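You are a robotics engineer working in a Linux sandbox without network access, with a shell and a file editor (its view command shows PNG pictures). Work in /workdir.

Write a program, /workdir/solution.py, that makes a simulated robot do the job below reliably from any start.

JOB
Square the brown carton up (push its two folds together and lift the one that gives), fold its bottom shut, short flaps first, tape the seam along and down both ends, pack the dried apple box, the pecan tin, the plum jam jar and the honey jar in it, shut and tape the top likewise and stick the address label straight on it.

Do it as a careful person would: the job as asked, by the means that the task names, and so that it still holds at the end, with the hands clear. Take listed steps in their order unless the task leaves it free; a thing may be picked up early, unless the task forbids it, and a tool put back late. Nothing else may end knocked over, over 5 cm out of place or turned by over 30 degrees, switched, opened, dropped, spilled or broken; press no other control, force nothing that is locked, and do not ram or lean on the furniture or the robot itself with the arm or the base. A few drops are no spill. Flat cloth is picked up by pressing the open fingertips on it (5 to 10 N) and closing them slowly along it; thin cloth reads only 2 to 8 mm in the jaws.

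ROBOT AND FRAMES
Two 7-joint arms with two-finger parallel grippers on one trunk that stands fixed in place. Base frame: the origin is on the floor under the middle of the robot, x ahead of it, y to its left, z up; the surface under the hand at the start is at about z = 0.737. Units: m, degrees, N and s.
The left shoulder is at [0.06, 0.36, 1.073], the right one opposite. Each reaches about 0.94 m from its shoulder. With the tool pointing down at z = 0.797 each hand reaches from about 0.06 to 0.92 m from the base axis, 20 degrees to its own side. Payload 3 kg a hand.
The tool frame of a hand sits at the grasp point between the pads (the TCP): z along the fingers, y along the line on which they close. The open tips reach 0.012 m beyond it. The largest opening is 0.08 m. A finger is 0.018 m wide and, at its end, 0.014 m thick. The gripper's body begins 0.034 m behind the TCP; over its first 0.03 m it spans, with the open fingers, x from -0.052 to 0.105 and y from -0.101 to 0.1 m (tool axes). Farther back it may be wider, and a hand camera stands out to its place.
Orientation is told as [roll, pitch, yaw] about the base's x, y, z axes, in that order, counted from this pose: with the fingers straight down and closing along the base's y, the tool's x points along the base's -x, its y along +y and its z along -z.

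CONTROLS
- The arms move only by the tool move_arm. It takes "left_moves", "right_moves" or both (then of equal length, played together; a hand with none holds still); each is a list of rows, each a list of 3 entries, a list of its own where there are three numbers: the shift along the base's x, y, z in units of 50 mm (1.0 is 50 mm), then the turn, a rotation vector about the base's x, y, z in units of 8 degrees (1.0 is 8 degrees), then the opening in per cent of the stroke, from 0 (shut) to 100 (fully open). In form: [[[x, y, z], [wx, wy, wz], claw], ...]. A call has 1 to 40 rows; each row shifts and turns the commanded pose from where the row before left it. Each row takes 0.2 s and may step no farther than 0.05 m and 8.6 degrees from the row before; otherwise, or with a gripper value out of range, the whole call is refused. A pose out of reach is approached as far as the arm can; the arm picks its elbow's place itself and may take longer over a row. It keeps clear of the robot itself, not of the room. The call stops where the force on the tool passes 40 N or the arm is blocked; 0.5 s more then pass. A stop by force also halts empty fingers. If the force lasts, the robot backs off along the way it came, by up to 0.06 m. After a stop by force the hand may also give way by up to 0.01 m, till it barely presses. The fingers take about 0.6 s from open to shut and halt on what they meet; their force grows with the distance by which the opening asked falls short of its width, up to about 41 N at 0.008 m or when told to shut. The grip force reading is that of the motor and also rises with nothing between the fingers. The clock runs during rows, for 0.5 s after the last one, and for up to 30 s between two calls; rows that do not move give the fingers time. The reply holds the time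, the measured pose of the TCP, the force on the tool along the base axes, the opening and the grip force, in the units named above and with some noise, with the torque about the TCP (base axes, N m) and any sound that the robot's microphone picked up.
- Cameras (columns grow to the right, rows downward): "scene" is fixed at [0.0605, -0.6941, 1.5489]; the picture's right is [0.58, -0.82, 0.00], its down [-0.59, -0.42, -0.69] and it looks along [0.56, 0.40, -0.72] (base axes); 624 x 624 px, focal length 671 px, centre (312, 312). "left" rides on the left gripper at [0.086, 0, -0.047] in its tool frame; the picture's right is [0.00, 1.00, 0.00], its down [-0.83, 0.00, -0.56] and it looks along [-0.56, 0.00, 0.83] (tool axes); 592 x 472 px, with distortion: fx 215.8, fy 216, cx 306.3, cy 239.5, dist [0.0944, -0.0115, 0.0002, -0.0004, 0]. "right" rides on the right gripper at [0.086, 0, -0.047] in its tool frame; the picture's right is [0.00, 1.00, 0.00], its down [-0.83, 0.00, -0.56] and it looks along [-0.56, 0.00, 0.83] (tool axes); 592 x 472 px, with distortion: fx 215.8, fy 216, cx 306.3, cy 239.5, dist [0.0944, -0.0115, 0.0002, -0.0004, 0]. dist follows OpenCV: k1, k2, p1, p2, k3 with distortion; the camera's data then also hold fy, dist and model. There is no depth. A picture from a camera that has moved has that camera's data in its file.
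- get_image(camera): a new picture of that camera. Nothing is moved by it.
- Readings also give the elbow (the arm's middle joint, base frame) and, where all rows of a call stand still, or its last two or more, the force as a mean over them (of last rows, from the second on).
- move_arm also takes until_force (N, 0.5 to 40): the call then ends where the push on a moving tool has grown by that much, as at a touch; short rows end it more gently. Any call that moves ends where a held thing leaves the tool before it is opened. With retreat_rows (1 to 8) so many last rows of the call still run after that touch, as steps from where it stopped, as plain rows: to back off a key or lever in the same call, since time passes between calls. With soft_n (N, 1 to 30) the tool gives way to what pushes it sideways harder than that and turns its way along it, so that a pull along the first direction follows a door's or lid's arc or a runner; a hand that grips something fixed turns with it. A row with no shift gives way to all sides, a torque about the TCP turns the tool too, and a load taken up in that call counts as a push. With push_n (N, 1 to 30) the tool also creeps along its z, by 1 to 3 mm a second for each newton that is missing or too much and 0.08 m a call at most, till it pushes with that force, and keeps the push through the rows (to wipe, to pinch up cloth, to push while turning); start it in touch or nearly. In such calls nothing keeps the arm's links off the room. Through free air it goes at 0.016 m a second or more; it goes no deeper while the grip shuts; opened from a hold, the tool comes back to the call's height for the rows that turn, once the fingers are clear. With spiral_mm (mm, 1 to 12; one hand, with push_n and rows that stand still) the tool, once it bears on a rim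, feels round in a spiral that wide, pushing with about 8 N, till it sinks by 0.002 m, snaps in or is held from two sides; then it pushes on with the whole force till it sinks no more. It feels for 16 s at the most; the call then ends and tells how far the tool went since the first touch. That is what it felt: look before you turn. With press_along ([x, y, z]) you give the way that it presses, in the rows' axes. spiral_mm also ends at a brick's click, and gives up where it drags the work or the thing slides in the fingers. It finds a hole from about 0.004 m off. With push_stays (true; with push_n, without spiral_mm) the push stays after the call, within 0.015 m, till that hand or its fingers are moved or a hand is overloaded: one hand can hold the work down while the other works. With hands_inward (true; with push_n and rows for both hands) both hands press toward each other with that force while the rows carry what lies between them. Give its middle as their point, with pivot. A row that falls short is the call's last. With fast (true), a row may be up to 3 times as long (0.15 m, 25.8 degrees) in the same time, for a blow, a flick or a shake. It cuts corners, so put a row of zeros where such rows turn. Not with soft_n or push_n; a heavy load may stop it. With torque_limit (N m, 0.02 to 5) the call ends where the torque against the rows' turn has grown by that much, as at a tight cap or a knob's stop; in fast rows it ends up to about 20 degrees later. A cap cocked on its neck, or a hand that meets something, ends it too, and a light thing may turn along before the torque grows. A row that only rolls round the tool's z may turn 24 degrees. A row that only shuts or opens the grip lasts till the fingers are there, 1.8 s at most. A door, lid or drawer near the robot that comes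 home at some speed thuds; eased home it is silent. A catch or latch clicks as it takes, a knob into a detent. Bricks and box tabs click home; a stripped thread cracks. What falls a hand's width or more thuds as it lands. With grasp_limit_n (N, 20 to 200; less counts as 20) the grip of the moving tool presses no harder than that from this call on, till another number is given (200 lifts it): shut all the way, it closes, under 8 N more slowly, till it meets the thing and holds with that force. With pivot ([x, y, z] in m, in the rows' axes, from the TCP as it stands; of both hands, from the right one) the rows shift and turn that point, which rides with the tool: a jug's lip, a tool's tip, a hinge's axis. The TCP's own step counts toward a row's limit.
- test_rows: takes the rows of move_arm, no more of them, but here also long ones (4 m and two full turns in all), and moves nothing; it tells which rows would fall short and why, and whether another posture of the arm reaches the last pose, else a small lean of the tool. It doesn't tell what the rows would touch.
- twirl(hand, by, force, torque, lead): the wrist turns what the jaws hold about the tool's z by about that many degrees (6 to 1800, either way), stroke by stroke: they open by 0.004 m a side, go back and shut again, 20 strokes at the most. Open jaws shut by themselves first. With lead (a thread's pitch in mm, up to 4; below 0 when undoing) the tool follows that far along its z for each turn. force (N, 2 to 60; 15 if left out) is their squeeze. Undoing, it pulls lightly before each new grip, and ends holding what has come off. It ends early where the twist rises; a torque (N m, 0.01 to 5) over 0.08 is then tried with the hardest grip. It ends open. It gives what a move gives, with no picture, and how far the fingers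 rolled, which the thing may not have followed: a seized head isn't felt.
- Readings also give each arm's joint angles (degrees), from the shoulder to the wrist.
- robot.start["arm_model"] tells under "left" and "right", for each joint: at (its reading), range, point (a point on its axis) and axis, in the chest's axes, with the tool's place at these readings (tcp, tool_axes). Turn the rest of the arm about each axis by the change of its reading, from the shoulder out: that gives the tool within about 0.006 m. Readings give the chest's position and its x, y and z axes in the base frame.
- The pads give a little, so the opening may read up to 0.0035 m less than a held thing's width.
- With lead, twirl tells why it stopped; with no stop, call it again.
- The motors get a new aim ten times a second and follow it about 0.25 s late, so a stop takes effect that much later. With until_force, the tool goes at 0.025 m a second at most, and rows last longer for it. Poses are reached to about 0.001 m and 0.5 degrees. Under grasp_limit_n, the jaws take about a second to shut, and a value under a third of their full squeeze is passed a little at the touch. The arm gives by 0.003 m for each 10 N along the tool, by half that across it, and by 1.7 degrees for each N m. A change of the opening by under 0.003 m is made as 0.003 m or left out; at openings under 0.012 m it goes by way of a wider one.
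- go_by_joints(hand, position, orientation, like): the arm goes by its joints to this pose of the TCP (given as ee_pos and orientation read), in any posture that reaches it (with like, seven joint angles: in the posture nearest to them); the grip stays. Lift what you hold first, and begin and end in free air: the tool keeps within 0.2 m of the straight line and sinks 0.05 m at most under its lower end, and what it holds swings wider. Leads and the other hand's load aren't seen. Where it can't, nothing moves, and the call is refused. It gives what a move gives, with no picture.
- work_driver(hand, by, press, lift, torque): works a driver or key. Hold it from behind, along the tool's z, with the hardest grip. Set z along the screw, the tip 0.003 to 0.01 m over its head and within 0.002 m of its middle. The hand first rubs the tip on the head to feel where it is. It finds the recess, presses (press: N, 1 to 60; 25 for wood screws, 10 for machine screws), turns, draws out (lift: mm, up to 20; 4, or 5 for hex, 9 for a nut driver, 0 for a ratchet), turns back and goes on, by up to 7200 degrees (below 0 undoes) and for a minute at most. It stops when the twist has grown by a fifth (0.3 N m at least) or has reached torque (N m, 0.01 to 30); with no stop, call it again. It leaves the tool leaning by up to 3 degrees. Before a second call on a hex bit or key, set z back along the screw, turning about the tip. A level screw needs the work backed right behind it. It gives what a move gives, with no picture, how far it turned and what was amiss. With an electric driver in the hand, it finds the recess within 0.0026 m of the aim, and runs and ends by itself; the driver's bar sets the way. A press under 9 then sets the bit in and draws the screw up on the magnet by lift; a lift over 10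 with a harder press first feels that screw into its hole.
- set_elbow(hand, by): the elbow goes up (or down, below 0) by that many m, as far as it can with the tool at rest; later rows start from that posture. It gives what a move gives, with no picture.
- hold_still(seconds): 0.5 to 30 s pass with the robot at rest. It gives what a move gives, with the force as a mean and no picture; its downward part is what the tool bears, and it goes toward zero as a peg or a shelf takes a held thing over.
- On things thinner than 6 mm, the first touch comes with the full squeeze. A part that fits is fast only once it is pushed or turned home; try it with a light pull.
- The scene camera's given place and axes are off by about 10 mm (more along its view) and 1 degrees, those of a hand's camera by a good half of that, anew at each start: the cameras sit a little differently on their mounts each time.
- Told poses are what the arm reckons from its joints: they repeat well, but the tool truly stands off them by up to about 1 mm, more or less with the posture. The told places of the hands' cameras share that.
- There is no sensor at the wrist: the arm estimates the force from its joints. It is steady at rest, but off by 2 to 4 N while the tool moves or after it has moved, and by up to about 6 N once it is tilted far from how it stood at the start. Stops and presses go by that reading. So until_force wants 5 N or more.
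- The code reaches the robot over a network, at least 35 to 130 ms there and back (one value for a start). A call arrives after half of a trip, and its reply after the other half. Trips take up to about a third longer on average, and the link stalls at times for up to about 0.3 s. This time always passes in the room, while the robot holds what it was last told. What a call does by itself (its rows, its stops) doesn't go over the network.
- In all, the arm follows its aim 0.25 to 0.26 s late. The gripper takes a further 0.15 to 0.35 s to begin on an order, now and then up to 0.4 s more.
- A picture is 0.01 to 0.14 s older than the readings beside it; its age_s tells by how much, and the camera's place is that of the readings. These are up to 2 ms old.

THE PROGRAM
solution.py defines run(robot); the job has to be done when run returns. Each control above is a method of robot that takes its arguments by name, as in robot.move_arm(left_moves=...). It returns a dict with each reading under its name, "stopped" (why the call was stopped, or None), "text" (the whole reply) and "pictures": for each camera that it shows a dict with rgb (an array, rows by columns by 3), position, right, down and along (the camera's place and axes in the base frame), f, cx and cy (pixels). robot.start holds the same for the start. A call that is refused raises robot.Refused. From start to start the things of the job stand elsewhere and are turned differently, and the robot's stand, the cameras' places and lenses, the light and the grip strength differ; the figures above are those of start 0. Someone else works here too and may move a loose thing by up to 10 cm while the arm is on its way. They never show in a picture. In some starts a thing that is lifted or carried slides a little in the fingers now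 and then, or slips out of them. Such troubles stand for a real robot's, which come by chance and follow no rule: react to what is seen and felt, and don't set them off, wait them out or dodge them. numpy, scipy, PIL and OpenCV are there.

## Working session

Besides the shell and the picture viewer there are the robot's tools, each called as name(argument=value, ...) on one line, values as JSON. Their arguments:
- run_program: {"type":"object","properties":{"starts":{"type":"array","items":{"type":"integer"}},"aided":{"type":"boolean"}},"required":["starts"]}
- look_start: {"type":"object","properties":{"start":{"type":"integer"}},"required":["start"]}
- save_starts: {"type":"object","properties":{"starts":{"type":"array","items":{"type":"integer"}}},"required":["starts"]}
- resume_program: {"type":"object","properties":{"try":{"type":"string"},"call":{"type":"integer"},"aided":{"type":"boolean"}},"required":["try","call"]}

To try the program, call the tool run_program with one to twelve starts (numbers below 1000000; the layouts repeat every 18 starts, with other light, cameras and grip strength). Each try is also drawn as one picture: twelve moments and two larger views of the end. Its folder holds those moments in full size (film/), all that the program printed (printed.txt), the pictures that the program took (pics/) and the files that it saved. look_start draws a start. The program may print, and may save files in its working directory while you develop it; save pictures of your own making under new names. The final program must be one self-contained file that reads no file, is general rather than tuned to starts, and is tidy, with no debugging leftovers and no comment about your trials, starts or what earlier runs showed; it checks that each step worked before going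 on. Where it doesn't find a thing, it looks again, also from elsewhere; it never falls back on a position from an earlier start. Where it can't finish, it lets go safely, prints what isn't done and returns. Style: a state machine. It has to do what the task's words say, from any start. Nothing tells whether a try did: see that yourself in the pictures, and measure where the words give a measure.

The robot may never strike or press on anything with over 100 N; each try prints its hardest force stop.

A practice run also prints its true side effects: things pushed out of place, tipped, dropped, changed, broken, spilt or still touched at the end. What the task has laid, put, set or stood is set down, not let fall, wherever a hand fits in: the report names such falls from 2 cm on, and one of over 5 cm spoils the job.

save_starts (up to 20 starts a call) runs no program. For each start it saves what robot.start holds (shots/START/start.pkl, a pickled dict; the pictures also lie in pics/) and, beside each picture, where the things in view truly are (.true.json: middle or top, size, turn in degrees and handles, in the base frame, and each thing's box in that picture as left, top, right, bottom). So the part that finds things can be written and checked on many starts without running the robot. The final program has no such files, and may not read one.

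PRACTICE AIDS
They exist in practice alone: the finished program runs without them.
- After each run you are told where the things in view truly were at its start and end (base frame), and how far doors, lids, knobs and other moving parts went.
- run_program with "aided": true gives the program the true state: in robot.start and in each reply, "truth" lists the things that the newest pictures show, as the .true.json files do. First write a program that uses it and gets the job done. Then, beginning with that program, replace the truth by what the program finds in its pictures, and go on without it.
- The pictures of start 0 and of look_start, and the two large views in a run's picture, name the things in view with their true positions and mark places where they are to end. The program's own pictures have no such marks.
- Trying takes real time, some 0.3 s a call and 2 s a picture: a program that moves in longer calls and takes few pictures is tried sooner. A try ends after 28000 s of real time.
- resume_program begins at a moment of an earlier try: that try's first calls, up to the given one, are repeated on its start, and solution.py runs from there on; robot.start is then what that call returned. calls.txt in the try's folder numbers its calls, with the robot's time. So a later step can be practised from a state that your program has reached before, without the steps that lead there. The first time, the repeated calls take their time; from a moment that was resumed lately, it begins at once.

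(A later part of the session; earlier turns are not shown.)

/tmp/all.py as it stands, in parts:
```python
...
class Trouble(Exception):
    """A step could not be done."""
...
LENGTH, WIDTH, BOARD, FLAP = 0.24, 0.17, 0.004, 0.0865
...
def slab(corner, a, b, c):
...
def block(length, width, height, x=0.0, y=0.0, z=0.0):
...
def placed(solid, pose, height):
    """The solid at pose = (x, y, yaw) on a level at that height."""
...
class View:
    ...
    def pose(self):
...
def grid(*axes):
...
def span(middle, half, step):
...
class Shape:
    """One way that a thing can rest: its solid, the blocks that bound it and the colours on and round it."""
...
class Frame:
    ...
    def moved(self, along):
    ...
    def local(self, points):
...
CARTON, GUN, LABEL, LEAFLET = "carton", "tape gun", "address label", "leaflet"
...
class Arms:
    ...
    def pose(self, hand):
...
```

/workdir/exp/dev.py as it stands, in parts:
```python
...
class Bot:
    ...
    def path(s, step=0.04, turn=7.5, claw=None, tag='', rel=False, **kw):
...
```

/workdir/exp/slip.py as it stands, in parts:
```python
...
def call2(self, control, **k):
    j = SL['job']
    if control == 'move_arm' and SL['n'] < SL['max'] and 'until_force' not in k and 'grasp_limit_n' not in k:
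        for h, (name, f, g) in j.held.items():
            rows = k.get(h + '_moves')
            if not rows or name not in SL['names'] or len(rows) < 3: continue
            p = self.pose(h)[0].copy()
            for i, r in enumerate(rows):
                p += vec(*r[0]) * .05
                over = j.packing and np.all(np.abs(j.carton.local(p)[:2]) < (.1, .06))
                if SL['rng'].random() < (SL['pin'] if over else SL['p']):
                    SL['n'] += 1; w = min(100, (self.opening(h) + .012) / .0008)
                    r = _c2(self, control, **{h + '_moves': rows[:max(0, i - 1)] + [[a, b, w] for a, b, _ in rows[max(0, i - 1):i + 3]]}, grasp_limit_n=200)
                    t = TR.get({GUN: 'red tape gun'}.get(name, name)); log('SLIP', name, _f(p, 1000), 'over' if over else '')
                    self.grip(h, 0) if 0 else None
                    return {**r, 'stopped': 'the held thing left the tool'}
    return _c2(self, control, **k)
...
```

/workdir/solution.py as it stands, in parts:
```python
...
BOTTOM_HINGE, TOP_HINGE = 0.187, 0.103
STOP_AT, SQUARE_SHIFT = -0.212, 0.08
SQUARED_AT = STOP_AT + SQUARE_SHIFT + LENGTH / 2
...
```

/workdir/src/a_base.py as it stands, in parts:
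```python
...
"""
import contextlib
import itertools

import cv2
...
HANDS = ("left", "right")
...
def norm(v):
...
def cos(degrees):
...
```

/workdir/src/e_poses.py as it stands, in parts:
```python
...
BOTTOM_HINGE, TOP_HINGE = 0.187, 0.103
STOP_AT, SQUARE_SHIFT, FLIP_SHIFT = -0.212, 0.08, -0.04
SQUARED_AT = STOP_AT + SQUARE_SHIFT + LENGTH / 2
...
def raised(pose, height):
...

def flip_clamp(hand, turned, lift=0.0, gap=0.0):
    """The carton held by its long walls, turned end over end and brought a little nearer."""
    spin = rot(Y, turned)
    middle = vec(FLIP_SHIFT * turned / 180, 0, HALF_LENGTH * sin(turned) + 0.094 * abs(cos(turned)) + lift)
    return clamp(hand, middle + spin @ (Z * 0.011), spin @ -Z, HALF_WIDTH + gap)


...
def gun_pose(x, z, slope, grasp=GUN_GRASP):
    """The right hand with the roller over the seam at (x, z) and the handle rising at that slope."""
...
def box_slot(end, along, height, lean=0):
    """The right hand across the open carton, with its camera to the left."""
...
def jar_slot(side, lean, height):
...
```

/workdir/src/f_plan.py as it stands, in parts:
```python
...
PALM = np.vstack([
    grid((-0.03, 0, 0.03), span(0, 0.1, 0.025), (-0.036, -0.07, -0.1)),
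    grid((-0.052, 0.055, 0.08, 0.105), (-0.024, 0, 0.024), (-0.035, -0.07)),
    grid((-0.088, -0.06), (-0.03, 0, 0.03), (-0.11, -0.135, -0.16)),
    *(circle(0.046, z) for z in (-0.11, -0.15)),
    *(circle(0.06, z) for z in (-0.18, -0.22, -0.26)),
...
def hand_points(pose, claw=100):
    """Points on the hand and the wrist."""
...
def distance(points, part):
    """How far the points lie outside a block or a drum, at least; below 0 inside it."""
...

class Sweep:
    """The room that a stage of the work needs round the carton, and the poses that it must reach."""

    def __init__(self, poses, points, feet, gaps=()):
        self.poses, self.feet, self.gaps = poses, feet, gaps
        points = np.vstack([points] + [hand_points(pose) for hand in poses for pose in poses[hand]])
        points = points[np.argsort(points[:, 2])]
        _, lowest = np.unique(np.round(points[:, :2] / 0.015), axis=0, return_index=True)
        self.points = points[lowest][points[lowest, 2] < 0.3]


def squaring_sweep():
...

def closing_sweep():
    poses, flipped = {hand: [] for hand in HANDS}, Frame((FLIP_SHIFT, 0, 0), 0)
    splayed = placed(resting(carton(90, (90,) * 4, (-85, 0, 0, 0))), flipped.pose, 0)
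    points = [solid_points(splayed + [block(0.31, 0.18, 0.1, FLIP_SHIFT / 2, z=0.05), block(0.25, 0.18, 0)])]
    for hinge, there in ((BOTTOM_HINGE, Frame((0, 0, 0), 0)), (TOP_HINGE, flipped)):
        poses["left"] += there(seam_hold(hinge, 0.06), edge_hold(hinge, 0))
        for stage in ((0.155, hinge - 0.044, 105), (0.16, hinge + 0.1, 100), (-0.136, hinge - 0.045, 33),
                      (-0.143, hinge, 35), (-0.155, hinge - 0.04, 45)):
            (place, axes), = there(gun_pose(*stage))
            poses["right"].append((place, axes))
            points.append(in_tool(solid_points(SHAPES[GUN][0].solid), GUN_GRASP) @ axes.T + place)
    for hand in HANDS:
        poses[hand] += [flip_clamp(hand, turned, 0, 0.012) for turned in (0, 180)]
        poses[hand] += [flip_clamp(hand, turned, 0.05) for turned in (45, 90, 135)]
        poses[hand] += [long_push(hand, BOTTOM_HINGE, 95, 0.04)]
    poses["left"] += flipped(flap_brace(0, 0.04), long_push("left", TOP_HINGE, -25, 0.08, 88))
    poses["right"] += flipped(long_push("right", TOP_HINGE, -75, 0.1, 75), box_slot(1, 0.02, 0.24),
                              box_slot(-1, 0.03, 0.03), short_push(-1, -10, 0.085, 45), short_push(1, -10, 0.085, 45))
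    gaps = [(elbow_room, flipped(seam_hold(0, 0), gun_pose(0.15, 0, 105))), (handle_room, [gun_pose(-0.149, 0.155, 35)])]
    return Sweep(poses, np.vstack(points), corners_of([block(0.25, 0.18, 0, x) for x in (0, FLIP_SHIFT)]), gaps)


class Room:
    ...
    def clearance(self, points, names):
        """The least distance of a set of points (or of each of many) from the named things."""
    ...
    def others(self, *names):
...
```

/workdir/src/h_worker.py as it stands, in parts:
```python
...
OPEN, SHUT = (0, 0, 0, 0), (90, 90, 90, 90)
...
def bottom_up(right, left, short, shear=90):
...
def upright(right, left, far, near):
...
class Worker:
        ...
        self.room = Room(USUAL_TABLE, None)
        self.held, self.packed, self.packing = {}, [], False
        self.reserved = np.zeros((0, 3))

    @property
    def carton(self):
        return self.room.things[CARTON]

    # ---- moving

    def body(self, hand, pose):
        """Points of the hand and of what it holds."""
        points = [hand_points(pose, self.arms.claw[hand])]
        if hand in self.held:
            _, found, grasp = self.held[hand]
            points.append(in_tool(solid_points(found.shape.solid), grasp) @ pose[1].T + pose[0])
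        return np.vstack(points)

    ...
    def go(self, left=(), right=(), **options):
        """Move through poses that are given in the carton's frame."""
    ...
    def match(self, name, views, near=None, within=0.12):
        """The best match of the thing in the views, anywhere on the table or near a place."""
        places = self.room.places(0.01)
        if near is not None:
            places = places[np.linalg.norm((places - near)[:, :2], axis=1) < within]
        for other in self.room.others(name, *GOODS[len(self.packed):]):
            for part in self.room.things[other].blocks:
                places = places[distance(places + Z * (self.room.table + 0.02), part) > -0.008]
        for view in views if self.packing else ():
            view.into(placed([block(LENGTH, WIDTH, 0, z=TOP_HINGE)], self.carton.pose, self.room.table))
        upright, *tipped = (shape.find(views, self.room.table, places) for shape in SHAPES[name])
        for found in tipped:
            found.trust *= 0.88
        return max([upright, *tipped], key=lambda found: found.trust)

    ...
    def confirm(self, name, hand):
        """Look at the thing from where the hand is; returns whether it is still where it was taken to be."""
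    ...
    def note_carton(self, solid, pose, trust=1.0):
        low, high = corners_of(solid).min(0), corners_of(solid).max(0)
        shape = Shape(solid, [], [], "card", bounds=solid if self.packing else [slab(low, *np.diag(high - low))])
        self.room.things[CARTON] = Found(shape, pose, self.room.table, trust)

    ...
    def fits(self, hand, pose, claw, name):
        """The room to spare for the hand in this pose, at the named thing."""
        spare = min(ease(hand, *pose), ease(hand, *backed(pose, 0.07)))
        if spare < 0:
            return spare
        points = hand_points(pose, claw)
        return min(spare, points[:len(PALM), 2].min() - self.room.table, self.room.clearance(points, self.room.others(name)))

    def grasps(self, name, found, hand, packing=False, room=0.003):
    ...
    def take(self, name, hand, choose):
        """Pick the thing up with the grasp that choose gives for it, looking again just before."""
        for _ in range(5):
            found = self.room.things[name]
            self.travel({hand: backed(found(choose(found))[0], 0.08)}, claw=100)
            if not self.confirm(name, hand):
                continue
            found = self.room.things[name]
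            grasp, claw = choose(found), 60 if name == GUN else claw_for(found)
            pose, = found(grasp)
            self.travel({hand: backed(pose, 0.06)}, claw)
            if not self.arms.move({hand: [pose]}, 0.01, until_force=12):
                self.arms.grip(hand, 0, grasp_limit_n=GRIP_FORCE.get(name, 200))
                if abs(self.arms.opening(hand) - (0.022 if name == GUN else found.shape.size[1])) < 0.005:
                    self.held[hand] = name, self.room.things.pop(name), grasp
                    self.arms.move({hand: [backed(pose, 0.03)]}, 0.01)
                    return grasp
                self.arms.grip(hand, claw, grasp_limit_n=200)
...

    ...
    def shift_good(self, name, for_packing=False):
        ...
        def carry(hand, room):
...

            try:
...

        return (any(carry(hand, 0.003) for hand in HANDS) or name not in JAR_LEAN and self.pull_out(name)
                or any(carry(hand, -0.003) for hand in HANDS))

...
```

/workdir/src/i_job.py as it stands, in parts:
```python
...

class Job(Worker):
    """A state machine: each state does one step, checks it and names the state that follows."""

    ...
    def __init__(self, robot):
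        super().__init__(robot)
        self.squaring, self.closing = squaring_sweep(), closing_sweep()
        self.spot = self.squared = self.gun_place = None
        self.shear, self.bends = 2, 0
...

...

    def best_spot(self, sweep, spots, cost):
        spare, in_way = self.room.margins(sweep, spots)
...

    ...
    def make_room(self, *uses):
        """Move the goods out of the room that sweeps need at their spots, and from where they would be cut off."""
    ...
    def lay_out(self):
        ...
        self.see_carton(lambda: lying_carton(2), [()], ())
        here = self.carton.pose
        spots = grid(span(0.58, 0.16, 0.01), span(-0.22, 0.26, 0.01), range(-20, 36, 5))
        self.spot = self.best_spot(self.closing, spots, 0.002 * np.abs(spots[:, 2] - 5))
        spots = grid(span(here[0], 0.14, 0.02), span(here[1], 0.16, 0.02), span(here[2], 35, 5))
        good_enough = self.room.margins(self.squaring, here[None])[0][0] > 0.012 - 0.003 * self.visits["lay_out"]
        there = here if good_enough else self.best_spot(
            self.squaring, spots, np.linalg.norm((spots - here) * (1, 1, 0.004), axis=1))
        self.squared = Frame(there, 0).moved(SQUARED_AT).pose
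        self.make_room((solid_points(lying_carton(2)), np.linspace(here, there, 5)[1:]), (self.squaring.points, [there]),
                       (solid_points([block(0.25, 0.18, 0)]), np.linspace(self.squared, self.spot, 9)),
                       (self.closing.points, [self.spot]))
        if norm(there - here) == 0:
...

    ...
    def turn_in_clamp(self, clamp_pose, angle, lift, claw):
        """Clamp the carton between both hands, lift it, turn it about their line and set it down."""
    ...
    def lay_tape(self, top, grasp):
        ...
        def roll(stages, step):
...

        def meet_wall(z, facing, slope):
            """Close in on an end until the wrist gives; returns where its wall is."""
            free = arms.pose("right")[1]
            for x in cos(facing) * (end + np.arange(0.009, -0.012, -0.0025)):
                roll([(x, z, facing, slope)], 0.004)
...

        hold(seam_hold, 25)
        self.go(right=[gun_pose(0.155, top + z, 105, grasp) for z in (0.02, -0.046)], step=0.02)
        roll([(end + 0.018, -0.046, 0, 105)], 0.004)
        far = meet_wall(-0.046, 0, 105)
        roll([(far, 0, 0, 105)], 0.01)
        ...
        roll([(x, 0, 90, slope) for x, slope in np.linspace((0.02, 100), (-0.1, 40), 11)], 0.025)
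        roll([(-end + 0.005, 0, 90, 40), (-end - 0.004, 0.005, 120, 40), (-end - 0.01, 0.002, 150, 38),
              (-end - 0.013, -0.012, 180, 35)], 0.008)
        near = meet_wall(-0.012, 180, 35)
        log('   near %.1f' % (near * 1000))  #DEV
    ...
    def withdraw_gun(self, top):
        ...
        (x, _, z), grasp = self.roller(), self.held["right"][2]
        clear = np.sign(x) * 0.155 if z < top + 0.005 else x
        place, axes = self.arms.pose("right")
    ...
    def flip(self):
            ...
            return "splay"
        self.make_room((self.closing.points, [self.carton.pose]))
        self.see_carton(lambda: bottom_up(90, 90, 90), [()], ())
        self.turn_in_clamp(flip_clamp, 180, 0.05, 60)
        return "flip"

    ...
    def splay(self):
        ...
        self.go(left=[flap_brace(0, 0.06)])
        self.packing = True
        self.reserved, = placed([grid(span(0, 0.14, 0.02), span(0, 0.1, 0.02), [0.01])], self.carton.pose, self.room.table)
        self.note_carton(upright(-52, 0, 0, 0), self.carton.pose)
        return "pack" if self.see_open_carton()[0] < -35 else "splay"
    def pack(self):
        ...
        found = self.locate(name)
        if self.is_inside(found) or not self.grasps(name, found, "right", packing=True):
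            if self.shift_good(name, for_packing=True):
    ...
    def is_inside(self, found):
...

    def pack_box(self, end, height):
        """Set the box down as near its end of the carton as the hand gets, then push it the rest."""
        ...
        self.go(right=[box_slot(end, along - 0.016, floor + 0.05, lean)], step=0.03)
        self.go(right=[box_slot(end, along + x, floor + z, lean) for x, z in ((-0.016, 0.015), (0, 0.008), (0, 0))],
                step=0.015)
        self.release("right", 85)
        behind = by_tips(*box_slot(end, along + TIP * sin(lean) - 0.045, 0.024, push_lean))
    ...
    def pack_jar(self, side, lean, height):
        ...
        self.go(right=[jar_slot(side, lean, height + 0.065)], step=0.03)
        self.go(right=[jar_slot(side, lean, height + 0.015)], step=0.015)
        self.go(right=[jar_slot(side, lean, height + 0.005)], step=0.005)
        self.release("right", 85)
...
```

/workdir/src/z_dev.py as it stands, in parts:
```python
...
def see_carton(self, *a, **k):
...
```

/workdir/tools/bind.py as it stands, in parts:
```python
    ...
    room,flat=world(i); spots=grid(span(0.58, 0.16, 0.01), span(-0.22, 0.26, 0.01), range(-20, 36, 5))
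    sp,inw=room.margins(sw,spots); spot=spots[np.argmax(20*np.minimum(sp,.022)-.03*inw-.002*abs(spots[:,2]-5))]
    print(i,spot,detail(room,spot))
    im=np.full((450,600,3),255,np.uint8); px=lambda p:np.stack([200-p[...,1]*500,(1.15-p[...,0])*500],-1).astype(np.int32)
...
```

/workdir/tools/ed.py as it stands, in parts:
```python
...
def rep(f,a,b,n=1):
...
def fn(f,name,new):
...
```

```bash
cd /workdir && cat src/z_dev.py | sed -n 1,110p | cut -c1-260; grep -hE "^   (near|far)" runs/06[6-9]*/log.txt runs/070*/log.txt | tr -s ' ' | tr '\n' ';' | cut -c1-2500
```

```text
# ======================================================================= DEV ONLY
import pickle, base64, time, traceback, sys, zlib
np.set_printoptions(precision=1, suppress=True, linewidth=200)
TR = {}; FRESH = {}; NC = [0]; SHOTS = []
def log(*a):
    with open('log.txt', 'a') as f: print(*a, file=f)
def _f(v, k=1, d=0): return ','.join('%.*f' % (d, x * k) for x in v)
def _angles():
    return ' '.join(''.join(w[0] for w in n.split()[2:]) + '%d' % t['now'] for n, t in sorted(FRESH.items()) if 'now' in t and 'carton' in n and abs(t['now']) >= 2 and abs(t['now'] - 90) > 1 and 'back wall' not in n and 'right wall' not in n)
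def _carton():
    t = FRESH.get('brown carton')
    return 'c%s y%.0f t%d' % (_f(t['centre'], 1000), t['yaw'], t['tilt']) if t else ''
def _take(r):
    tr = r.get('truth') or []
    if isinstance(tr, dict): tr = tr['things']
    FRESH.clear(); FRESH.update({t['name']: t for t in tr}); TR.update(FRESH)
def _where():
    f = sys._getframe(2); out = []
    while f:
        if isinstance(f.f_locals.get('self'), Worker) and f.f_code.co_name not in ('go', 'both', 'run', 'wrapped', 'push_long_flaps', 'roll', 'push', 'pinch'): out.append(f.f_code.co_name)
        f = f.f_back
    return out[0] if out and out[0] != 'travel' else '>' + (out[1] if len(out) > 1 else '')
_call = Arms.call
def call(self, control, **k):
    NC[0] += 1
    try: r = _call(self, control, **k)
    except Trouble as e: log('#%d REFUSED' % NC[0], str(e)[:200]); raise
    _take(r)
    if control == 'get_image':
        h = k['camera']; p = dict(r['pictures'][h]); p['rgb'] = cv2.imencode('.png', np.asarray(p['rgb']))[1]
        with open('shots.pkl', 'ab') as f: pickle.dump(dict(n=NC[0], hand=h, pic=p, pose=self.pose(h), w=self.opening(h), T=dict(FRESH), tag=_where(), state=STATE[0]), f)
        log('#%d pic' % NC[0], h); return r
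    hs = [h for h in HANDS if h + '_moves' in k or k.get('hand') == h or control == 'hold_still']
    s = ' | '.join('%s %s F%s w%.0f' % (h[0].upper(), _f(r[h + '_ee_pos'], 1000), _f(r[h + '_force']), r[h + '_grip_width'] * 1000) + (' M%s' % _f(r[h + '_moment'], 1, 1) if norm(r[h + '_moment']) > .45 else '') + (' e%.0f' % (1000 * norm(self.aim[h][0] - self
    extra = ' '.join(l for l in r['text'].split('\n') if not l.startswith(('left_', 'right_', 'chest', 't:')) and 'joints allow' not in l and ' so far' not in l)
    log('#%d' % NC[0], _where(), s, _angles(), _carton(), ('!! ' + extra[:230]) if extra.strip() and control != 'set_elbow' else '', '' if control in ('move_arm', 'hold_still') else control.upper())
    if 'reach' in extra or control == 'set_elbow' or control == 'go_by_joints' or any(r[h + '_joint angles'][5] < -5 or r[h + '_elbow'][2] < 1.15 for h in hs): log('    joints', *[_f(r[h + '_joint angles']) for h in hs])
    return r
Arms.call = call
def true_pose(name):
    t = FRESH.get({GUN: 'red tape gun'}.get(name, name)) or TR.get({GUN: 'red tape gun'}.get(name, name))
    if not t: return None
    p = vec(*t['centre'][:2], t['yaw'] + (90 if name in (LABEL, LEAFLET) else 0))
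    p[:2] += (rot(Z, p[2]) @ {GUN: vec(.036, .0095, 0), LEAFLET: vec(-.091, 0, 0)}.get(name, 0 * X))[:2]
    return p
def held_truth(place, axes):
    t = FRESH.get('red tape gun')
    return t and (GUN_GRASP[1] @ ((vec(*t['centre']) - place) @ axes) + GUN_GRASP[0]) * 1000 - (-36, -9.5, 29)
_match = Worker.match
def match(self, name, *a, **k):
    m = _match(self, name, *a, **k); p = true_pose(name)
    log('   see', name, _f(m.pose, 1, 3), 'trust %.2f' % m.trust, 'shape%d' % SHAPES[name].index(m.shape), '' if p is None else 'err %s %.1f' % (_f(m.pose[:2] - p[:2], 1000), 0 if 'jar' in name else wrap(m.yaw - p[2], 180)), 'tilt%d' % TR[name]['tilt'] if TR.g
    return m
Worker.match = match
_see = Worker.see_carton
def see_carton(self, *a, **k):
    r = _see(self, *a, **k); c = self.carton; s = ''
    for a, b in (('brown carton left wall', 'brown carton right wall'), ('brown carton', 'brown carton back wall')):
        if a in FRESH and b in FRESH: s = 'err %s' % _f(c.pose[:2] - (vec(*FRESH[a]['centre']) + FRESH[b]['centre'])[:2] / 2, 1000)
    if 'brown carton' in FRESH: s += ' yaw %.1f' % wrap(c.yaw - FRESH['brown carton']['yaw'], 180)
    log('   see carton', _f(c.pose, 1, 3), r, 'trust %.2f' % c.trust, s, '|', _angles()); return r
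Worker.see_carton = see_carton
STATE = ['']
def dump(job):
    d = {k: v for k, v in job.__dict__.items() if k not in ('arms', 'room', 'squaring', 'closing', 'held', 'reserved')}
    if job.packing: d['res'] = job.reserved
    d['gun_place'] = job.gun_place and job.gun_place.pose
    d['cams'] = {h: c.__dict__ for h, c in job.arms.cameras.items()}; d['claw'] = job.arms.claw
    d['room'] = job.room.table, job.room.top, {n: (f.pose, f.shape.solid if n == CARTON else SHAPES[n].index(f.shape)) for n, f in job.room.things.items()}
    return base64.b64encode(zlib.compress(pickle.dumps(d))).decode()
def load(job, text):
    d = pickle.loads(zlib.decompress(base64.b64decode(text)))
    for h, c in d.pop('cams').items(): job.arms.cameras[h].__dict__.update({'card_hue': vec(.19, -.51), **c})
    job.packing = d.get('packing', False); job.reserved = d.pop('res', job.reserved)
    job.arms.claw = d.pop('claw'); z, top, things = d.pop('room'); job.room = Room(z, top)
    for n, (p, s) in things.items():
        if n == CARTON: job.note_carton(s, p)
        else: job.room.things[n] = Found(SHAPES[n][s], p, z, 1)
    d['gun_place'] = Frame(things[GUN][0] if d['gun_place'] is None else d['gun_place'], z) if GUN in things or d['gun_place'] is not None else None
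    d.pop('visits'); job.__dict__.update(d)
def _wrap(name):
    inner = getattr(Job, name)
    def wrapped(self):
        STATE[0] = name
        log('== %s @%d t%.0f real%.0f' % (name, NC[0], self.arms.reading['t'], time.time() - T0))
        with open('states.txt', 'a') as f: print(NC[0], name, dump(self), file=f)
        if name == STOP: raise SystemExit
        try: return inner(self)
        except Trouble as e:
            log('TROUBLE', name, e); NT[0] += 1
            if NT[0] > MAXT: raise SystemExit
            raise
    setattr(Job, name, wrapped)
for _n in Job.STEPS: _wrap(_n)
_feel = Job.feel_table
def feel(self):
    z = self.room.table; _feel(self); t = TR.get('red tape gun') or TR.get('pecan tin')
    if t: log('   table seen %.1f felt %.1f' % tuple(1000 * (v - t['foot_top_z'][0]) for v in (z, self.room.table)))
Job.feel_table = feel
T0 = time.time(); NT = [0]; STOP = None; RESUME = None; MAXT = 2
def run(robot):
    _take(robot.start); job = Job(robot)
    try:
        if RESUME: NC[0] = RESUME[0]; load(job, RESUME[2]); job.run(RESUME[1])
        else: job.run()
    except SystemExit: pass
    except Exception: log('CRASH', traceback.format_exc())
    log('END', STATE[0], 't%.0f real%.0f' % (job.arms.reading['t'], time.time() - T0))
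 far 122.5 higher -0.2; near -122.5; far 122.9 higher 0.9; near -123.0; far 120.6 higher 0.7; near -124.3; far 123.4 higher 0.2; near -121.9; far 123.8 higher -0.3; near -120.9; far 122.2 higher -0.0; near -122.8; far 120.8 higher -0.4; near -126.1; far 122.1 higher 0.4; near -122.8; far 123.9 higher -0.5; far 124.3 higher -0.4; near -120.6; far 122.9 higher 0.3; near -122.1; far 120.3 higher 1.6; near -126.0; far 124.2 higher 1.3; near -121.4; far 119.7 higher 1.4; near -126.4; far 123.7 higher 0.1; near -121.6; far 120.3 higher 0.7; near -122.7; far 123.4 higher -1.4; far 123.7 higher -0.6; far 123.8 higher -1.0; far 120.2 higher -0.9; near -126.7; far 118.6 higher -0.4; near -126.5; far 121.4 higher 0.7; near -123.9; far 123.5 higher -0.5; near -121.5; far 123.0 higher -1.9; far 123.3 higher -1.8; far 124.3 higher -1.6;
```

```bash
cd /workdir && cat src/a_base.py | sed -n 1,40p; cat > /tmp/e2.py <<'EOF'
import sys; sys.path.insert(0,'tools')
from ed import *
import re
p='/workdir/src/e_poses.py'; s=open(p).read(); s=re.sub(r'STOP_AT, SQUARE_SHIFT, FLIP_SHIFT = .*','STOP_AT, SQUARE_SHIFT = -0.212, 0.08',s); open(p,'w').write(s)
rep('e','def flip_clamp(hand, turned, lift=0.0, gap=0.0):','def flip_clamp(hand, turned, lift=0.0, gap=0.0, shift=0.0):')
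rep('e','turned end over end and brought a little nearer.','turned end over end and shifted along its seam.')
rep('e','FLIP_SHIFT * turned','shift * turned')
rep('f','def closing_sweep():\n','def closing_sweep(shift):\n    """From folding the bottom\'s long flaps on, if the carton is shifted that far as it is turned over."""\n')
rep('f','FLIP_SHIFT','shift',0)
rep('f','flip_clamp(hand, turned, 0, 0.012)','flip_clamp(hand, turned, 0, 0.012, shift)')
rep('f','flip_clamp(hand, turned, 0.05)','flip_clamp(hand, turned, 0.05, 0, shift)')
rep('f','(0.16, hinge + 0.1, 100), (-0.136, hinge - 0.045, 33),\n                      (-0.143, hinge, 35)','(0.15, hinge + 0.08, 100), (-0.136, hinge - 0.045, 33),\n                      (-0.142, hinge - 0.005, 35)')
rep('i','''        self.squaring, self.closing = squaring_sweep(), closing_sweep()
        self.spot = self.squared = self.gun_place = None''','''        self.spot = self.flip_shift = self.squared = self.gun_place = None''')
fn('i','best_spot','''
    def best_spot(self, sweeps, spots, cost):
        """The spot with the most room for one of the sweeps, and the number of that sweep."""
        margins = (self.room.margins(sweep, spots) for sweep in sweeps)
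        ratings = [20 * np.minimum(spare, 0.022) - 0.03 * in_way - cost for spare, in_way in margins]
        number, best = divmod(np.argmax(ratings), len(spots))
        return spots[best], number
''')
rep('i','''        here = self.carton.pose
        spots = grid(span(0.58, 0.16, 0.01), span(-0.22, 0.26, 0.01), range(-20, 36, 5))
        self.spot = self.best_spot(self.closing, spots, 0.002 * np.abs(spots[:, 2] - 5))
''','''        here, squaring, closing = self.carton.pose, squaring_sweep(), [closing_sweep(shift) for shift in FLIP_SHIFTS]
        spots = grid(span(0.58, 0.14, 0.01), span(-0.22, 0.22, 0.01), range(-20, 31, 5))
        self.spot, number = self.best_spot(closing, spots, 0.002 * np.abs(spots[:, 2] - 5))
        self.flip_shift = FLIP_SHIFTS[number]
''')
rep('i','''self.room.margins(self.squaring, here[None])''','''self.room.margins(squaring, here[None])''')
rep('i','''            self.squaring, spots, np.linalg.norm((spots - here) * (1, 1, 0.004), axis=1))''','''            [squaring], spots, np.linalg.norm((spots - here) * (1, 1, 0.004), axis=1))[0]''')
rep('i','(self.squaring.points, [there])','(squaring.points, [there])')
rep('i','(self.closing.points, [self.spot])','(closing[number].points, [self.spot])')
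rep('i','''        self.make_room((self.closing.points, [self.carton.pose]))
        self.see_carton(lambda: bottom_up(90, 90, 90), [()], ())
        self.turn_in_clamp(flip_clamp, 180, 0.05, 60)
''','''        self.make_room((closing_sweep(self.flip_shift).points, [self.carton.pose]))
        self.see_carton(lambda: bottom_up(90, 90, 90), [()], ())
        self.turn_in_clamp(functools.partial(flip_clamp, shift=self.flip_shift), 180, 0.05, 60)
        self.note_carton(upright(*OPEN), self.carton.moved(self.flip_shift).pose)
''')
rep('i','''class Job(Worker):''','''FLIP_SHIFTS = (0, -0.022)


class Job(Worker):''')
rep('a','import contextlib\n','import contextlib\nimport functools\n')
# near end from the measured far end
rep('i','''        def meet_wall(z, facing, slope):
            """Close in on an end until the wrist gives; returns where its wall is."""
            free = arms.pose("right")[1]
            for x in cos(facing) * (end + np.arange(0.009, -0.012, -0.0025)):''','''        def meet_wall(expected, z, facing, slope):
            """Close in on an end until the wrist gives; returns where its wall is."""
            free = arms.pose("right")[1]
            for x in expected + cos(facing) * np.arange(0.009, -0.012, -0.0025):''')
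rep('i','far = meet_wall(-0.046, 0, 105)','far = meet_wall(end, -0.046, 0, 105)\n        near = far - 2 * end + 0.002')
rep('i','''        roll([(-end + 0.005, 0, 90, 40), (-end - 0.004, 0.005, 120, 40), (-end - 0.01, 0.002, 150, 38),
              (-end - 0.013, -0.012, 180, 35)], 0.008)
        near = meet_wall(-0.012, 180, 35)''','''        roll([(near + 0.004, 0, 90, 40), (near - 0.005, 0.005, 120, 40), (near - 0.011, 0.002, 150, 38),
              (near - 0.013, -0.012, 180, 35)], 0.008)
        near = meet_wall(near, -0.012, 180, 35)''')
# things inside the open carton
rep('h','''        shape = Shape(solid, [], [], "card", bounds=solid if self.packing else [slab(low, *np.diag(high - low))])
''','''        shape = Shape(solid, [], [], "card", bounds=[slab(low, *np.diag(high - low))])
''')
rep('h','self.room.others(name, *GOODS[len(self.packed):]):','self.room.others(name, *GOODS[len(self.packed):], self.packing and CARTON):')
rep('h','''        points = hand_points(pose, claw)
        return min(spare, points[:len(PALM), 2].min() - self.room.table, self.room.clearance(points, self.room.others(name)))
''','''        points, others = hand_points(pose, claw), self.room.others(name)
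        if self.is_inside(pose[0]):
            others.remove(CARTON)
            spare = min(spare, *(room_inside(self.carton.local(points - way * pose[1][:, 2])) for way in (0, 0.08)))
        return min(spare, points[:len(PALM), 2].min() - self.room.table, self.room.clearance(points, others))
''')
fn('i','is_inside','')
rep('h','''    # ---- moving
''','''    def is_inside(self, point):
        """Whether the point lies in the carton while that stands open."""
        return self.packing and distance(self.carton.local(point), block(LENGTH, WIDTH, 1, z=-0.5)) < 0

    # ---- moving
''')
rep('i','self.is_inside(found)','self.is_inside(found.origin)',0)
rep('f','''class Sweep:''','''def room_inside(points):
    """How far points, in the open carton's frame, stay from its walls and flaps; the right flap is bent out."""
    x, y, z = points[points[:, 2] < TOP_HINGE + FLAP + 0.005].T
    return np.min([LENGTH / 2 - np.abs(x), WIDTH / 2 - y, WIDTH / 2 + y + np.maximum(0, z - TOP_HINGE)])


class Sweep:''')
rep('h','''            if not self.confirm(name, hand):
                continue''','''            if not (self.is_inside(found.origin) or self.confirm(name, hand)):
                continue''')
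rep('h','''        return (any(carry(hand, 0.003) for hand in HANDS) or''','''        if self.is_inside(self.room.things[name].origin):
            return carry("right", -0.002)
        return (any(carry(hand, 0.003) for hand in HANDS) or''')
rep('i','''        self.packing = True
        self.reserved, = placed([grid(span(0, 0.14, 0.02), span(0, 0.1, 0.02), [0.01])], self.carton.pose, self.room.table)
''','''        self.packing, self.reserved = True, self.reserved[:0]
''')
rep('z','''    if job.packing: d['res'] = job.reserved
''','')
rep('z',"job.reserved = d.pop('res', job.reserved)","d.pop('res', 0); d.setdefault('flip_shift', 0)")
EOF
python3 /tmp/e2.py; grep -n "closing_sweep\|squaring_sweep\|self.closing\|best_spot" tools/*.py | cut -c1-160
```

```text
"""Erect, pack, tape and label a brown carton with two arms.

The job is a state machine (class Job). Things are found with the two hand cameras
by fitting simple solid models to their outlines; the cameras' mounts are first
calibrated on the flat carton. Units: metres, degrees, newtons.
"""
import contextlib
import itertools

import cv2
import numpy as np
from scipy.spatial.transform import Rotation

# --------------------------------------------------------------------------- geometry

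X, Y, Z = np.eye(3)
DOWN = np.diag([-1.0, 1.0, -1.0])
HANDS = ("left", "right")
SIDE = {"left": 1, "right": -1}


def vec(*values):
    return np.array(values, float)


def unit(v):
    return np.asarray(v, float) / np.linalg.norm(v)


def norm(v):
    return float(np.linalg.norm(v))


def cos(degrees):
    return np.cos(np.radians(degrees))


def sin(degrees):
    return np.sin(np.radians(degrees))

tools/bind.py:4:sw=closing_sweep(); ims=[]
```

```bash
cd /workdir && cat > /tmp/e3.py <<'EOF'
import sys; sys.path.insert(0,'tools')
from ed import *
rep('h','''        """Pick the thing up with the grasp that choose gives for it, looking again just before."""
        for _ in range(5):''','''        """Pick the thing up with the grasp that choose gives for it; on the table, look again just before."""
        inside = self.is_inside(self.room.things[name].origin)
        for _ in range(1 if inside else 5):''')
rep('h','if not (self.is_inside(found.origin) or self.confirm(name, hand)):','if not (inside or self.confirm(name, hand)):')
rep('i','''        self.go(right=[box_slot(end, along + x, floor + z, lean) for x, z in ((-0.016, 0.015), (0, 0.008), (0, 0))],
                step=0.015)
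''','''        self.lower_gently(box_slot(end, along - 0.016, floor + 0.015, lean))
        self.go(right=[box_slot(end, along, floor + z, lean) for z in (0.008, 0)], step=0.015)
''')
rep('i','''        self.go(right=[jar_slot(side, lean, height + 0.015)], step=0.015)
''','''        self.lower_gently(jar_slot(side, lean, height + 0.015))
''')
rep('i','''    def pack_box(self''','''    def lower_gently(self, pose):
        if self.go(right=[pose], step=0.005, until_force=15):
            self.go(right=[raised(pose, 0.2)], step=0.02)
            raise Trouble("something lies in the way in the carton")

    def pack_box(self''')
rep('tools/bind.py','sw=closing_sweep(); ims=[]','sws=[closing_sweep(s) for s in FLIP_SHIFTS]; ims=[]')
rep('tools/bind.py','''    sp,inw=room.margins(sw,spots); spot=spots[np.argmax(20*np.minimum(sp,.022)-.03*inw-.002*abs(spots[:,2]-5))]
    print(i,spot,''','''    J=Job.__new__(Job); J.room=room; t0=time.time(); spot,k=J.best_spot(sws,spots,.002*abs(spots[:,2]-5)); sw=sws[k]
    print(i,k,'%.1fs'%(time.time()-t0),spot,''')
rep('tools/bind.py','span(0.58, 0.16, 0.01), span(-0.22, 0.26, 0.01), range(-20, 36, 5)','span(0.58, 0.14, 0.01), span(-0.22, 0.22, 0.01), range(-20, 31, 5)')
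rep('exp/slip.py',"]]}, grasp_limit_n=200)","]]})")
EOF
python3 /tmp/e3.py; python3 tools/bind.py $(seq 0 17) | tr -s ' ' | cut -c1-120
```

```text
0 0 1.3s [ 0.57 -0.16 10. ] r5r:10 feet:11 leafl[ 287 -260 204]:16 r0r:16 tape [ -30 -375 77]:19 r3f:22
1 0 1.0s [ 0.6 -0.29 -5. ] r3f:14 l10r:15 r5r:17 r2f:20 r0r:23 leafl[285 23 115]:24
2 1 1.4s [ 0.57 -0.13 10. ] feet:14 r8f:14 r0r:15 r3f:17 leafl[ 265 -260 204]:17 tape [ -52 -327 64]:21
3 0 0.9s [ 0.62 -0.21 -5. ] r5r:11 r3f:11 feet:13 r0r:16 r2f:17 tape [ 75 -218 76]:18
4 0 0.8s [ 0.64 -0.2 -10. ] feet:6 r18w:9 r5r:9 r17w:13 r3f:15 r0r:15
5 1 1.3s [ 0.59 -0.25 0. ] tape [ 8 -289 32]:7 r8f:15 r3f:15 r2f:23 r0r:23 r4f:28
6 1 1.7s [ 0.56 -0.3 0. ] tape [ 8 -259 54]:5 addre[-22 381 80]:8 r3f:11 r8f:12 r2f:19 r4f:23
7 1 1.6s [ 0.56 -0.26 5. ] r8f:17 tape [ 8 -264 27]:17 r3f:19 r2f:25 l3f:29 r4f:30
8 1 1.6s [ 0.55 -0.09 15. ] r0r:13 addre[100 189 92]:14 tape [ 8 -351 71]:16 r8f:18 r3f:20 l3w:24
9 1 1.5s [ 0.54 -0.32 5. ] tape [ -21 -303 64]:6 handle_room:7 feet:9 leafl[ 303 -100 182]:12 l3w:13 l9w:16
10 1 1.6s [ 0.56 -0.2 10. ] r8f:18 tape [ 78 -218 76]:18 l3w:21 r3f:22 l9w:24 l1w:27
11 0 1.3s [ 0.57 -0.26 5. ] tape [ -30 -327 64]:21 r5r:22 r0r:27 feet:27 r3f:27 r2f:33
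12 1 1.0s [ 0.62 -0.21 -5. ] r8f:9 tape [ 8 -289 32]:9 feet:10 r3f:11 r0r:16 r18w:19
13 0 1.2s [ 0.58 -0.29 0. ] feet:18 r5r:20 tape [ 0 -303 64]:21 r3f:23 r0r:26 r2f:31
14 1 1.5s [ 0.52 -0.29 5. ] leafl[ 303 -100 182]:-3 handle_room:-2 feet:1 r3f:2 r8f:3 r2f:8
15 0 0.9s [ 0.64 -0.22 -10. ] addre[100 218 76]:7 r5r:7 r0r:13 r18w:13 r3f:15 feet:16
16 1 1.0s [ 0.62 -0.21 -5. ] r8f:11 r3f:12 tape [ 8 -351 71]:13 r0r:15 feet:18 r18w:19
17 1 1.8s [ 0.56 -0.24 5. ] tape [ -21 -289 32]:5 addre[ 78 218 76]:6 r8f:9 r3f:10 leafl[ 303 -100 182]:10 r2f:17
```

```bash
cd /workdir; ls view | head -50; ls data | head -30
```

```text
a.png
all0.png
all1.png
lay.png
m.png
cal.pkl
s0.pkl
s1.pkl
s10.pkl
s11.pkl
s12.pkl
s13.pkl
s14.pkl
s15.pkl
s16.pkl
s17.pkl
s2.pkl
s3.pkl
s4.pkl
s5.pkl
s6.pkl
s7.pkl
s8.pkl
s9.pkl
worlds.pkl
```

```bash
cd /workdir && cat > /tmp/e4.py <<'EOF'
import sys; sys.path.insert(0,'tools')
from ed import *
rep('i','gun_pose(0.155, top + z, 105, grasp)','gun_pose(0.147, top + z, 105, grasp)')
rep('i','clear = np.sign(x) * 0.155 if z','clear = np.clip(np.sign(x), -0.155, 0.148) if z')
rep('f','(0.155, hinge - 0.044, 105)','(0.147, hinge - 0.044, 105)')
EOF
python3 /tmp/e4.py; python3 tools/bind.py 14 17 9 6 | tr -s ' ' | cut -c1-120; tools/build.sh dev MAXT=4
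```

```text
14 1 1.5s [ 0.53 -0.27 5. ] r8f:-1 leafl[ 295 -100 182]:-1 r3f:-1 r2f:4 feet:9 r4f:9
17 1 1.7s [ 0.56 -0.24 5. ] tape [ -21 -289 32]:5 addre[ 78 218 76]:6 r8f:9 r3f:10 r2f:17 leafl[ 295 -100 182]:17
9 1 1.5s [ 0.55 -0.27 5. ] leafl[ 295 -100 182]:11 tape [ -52 -351 71]:13 feet:15 r3f:15 r8f:16 r2f:22
6 1 1.8s [ 0.56 -0.3 0. ] tape [ 8 -259 54]:5 addre[-22 381 80]:8 r3f:11 r8f:12 r2f:19 r4f:23
```

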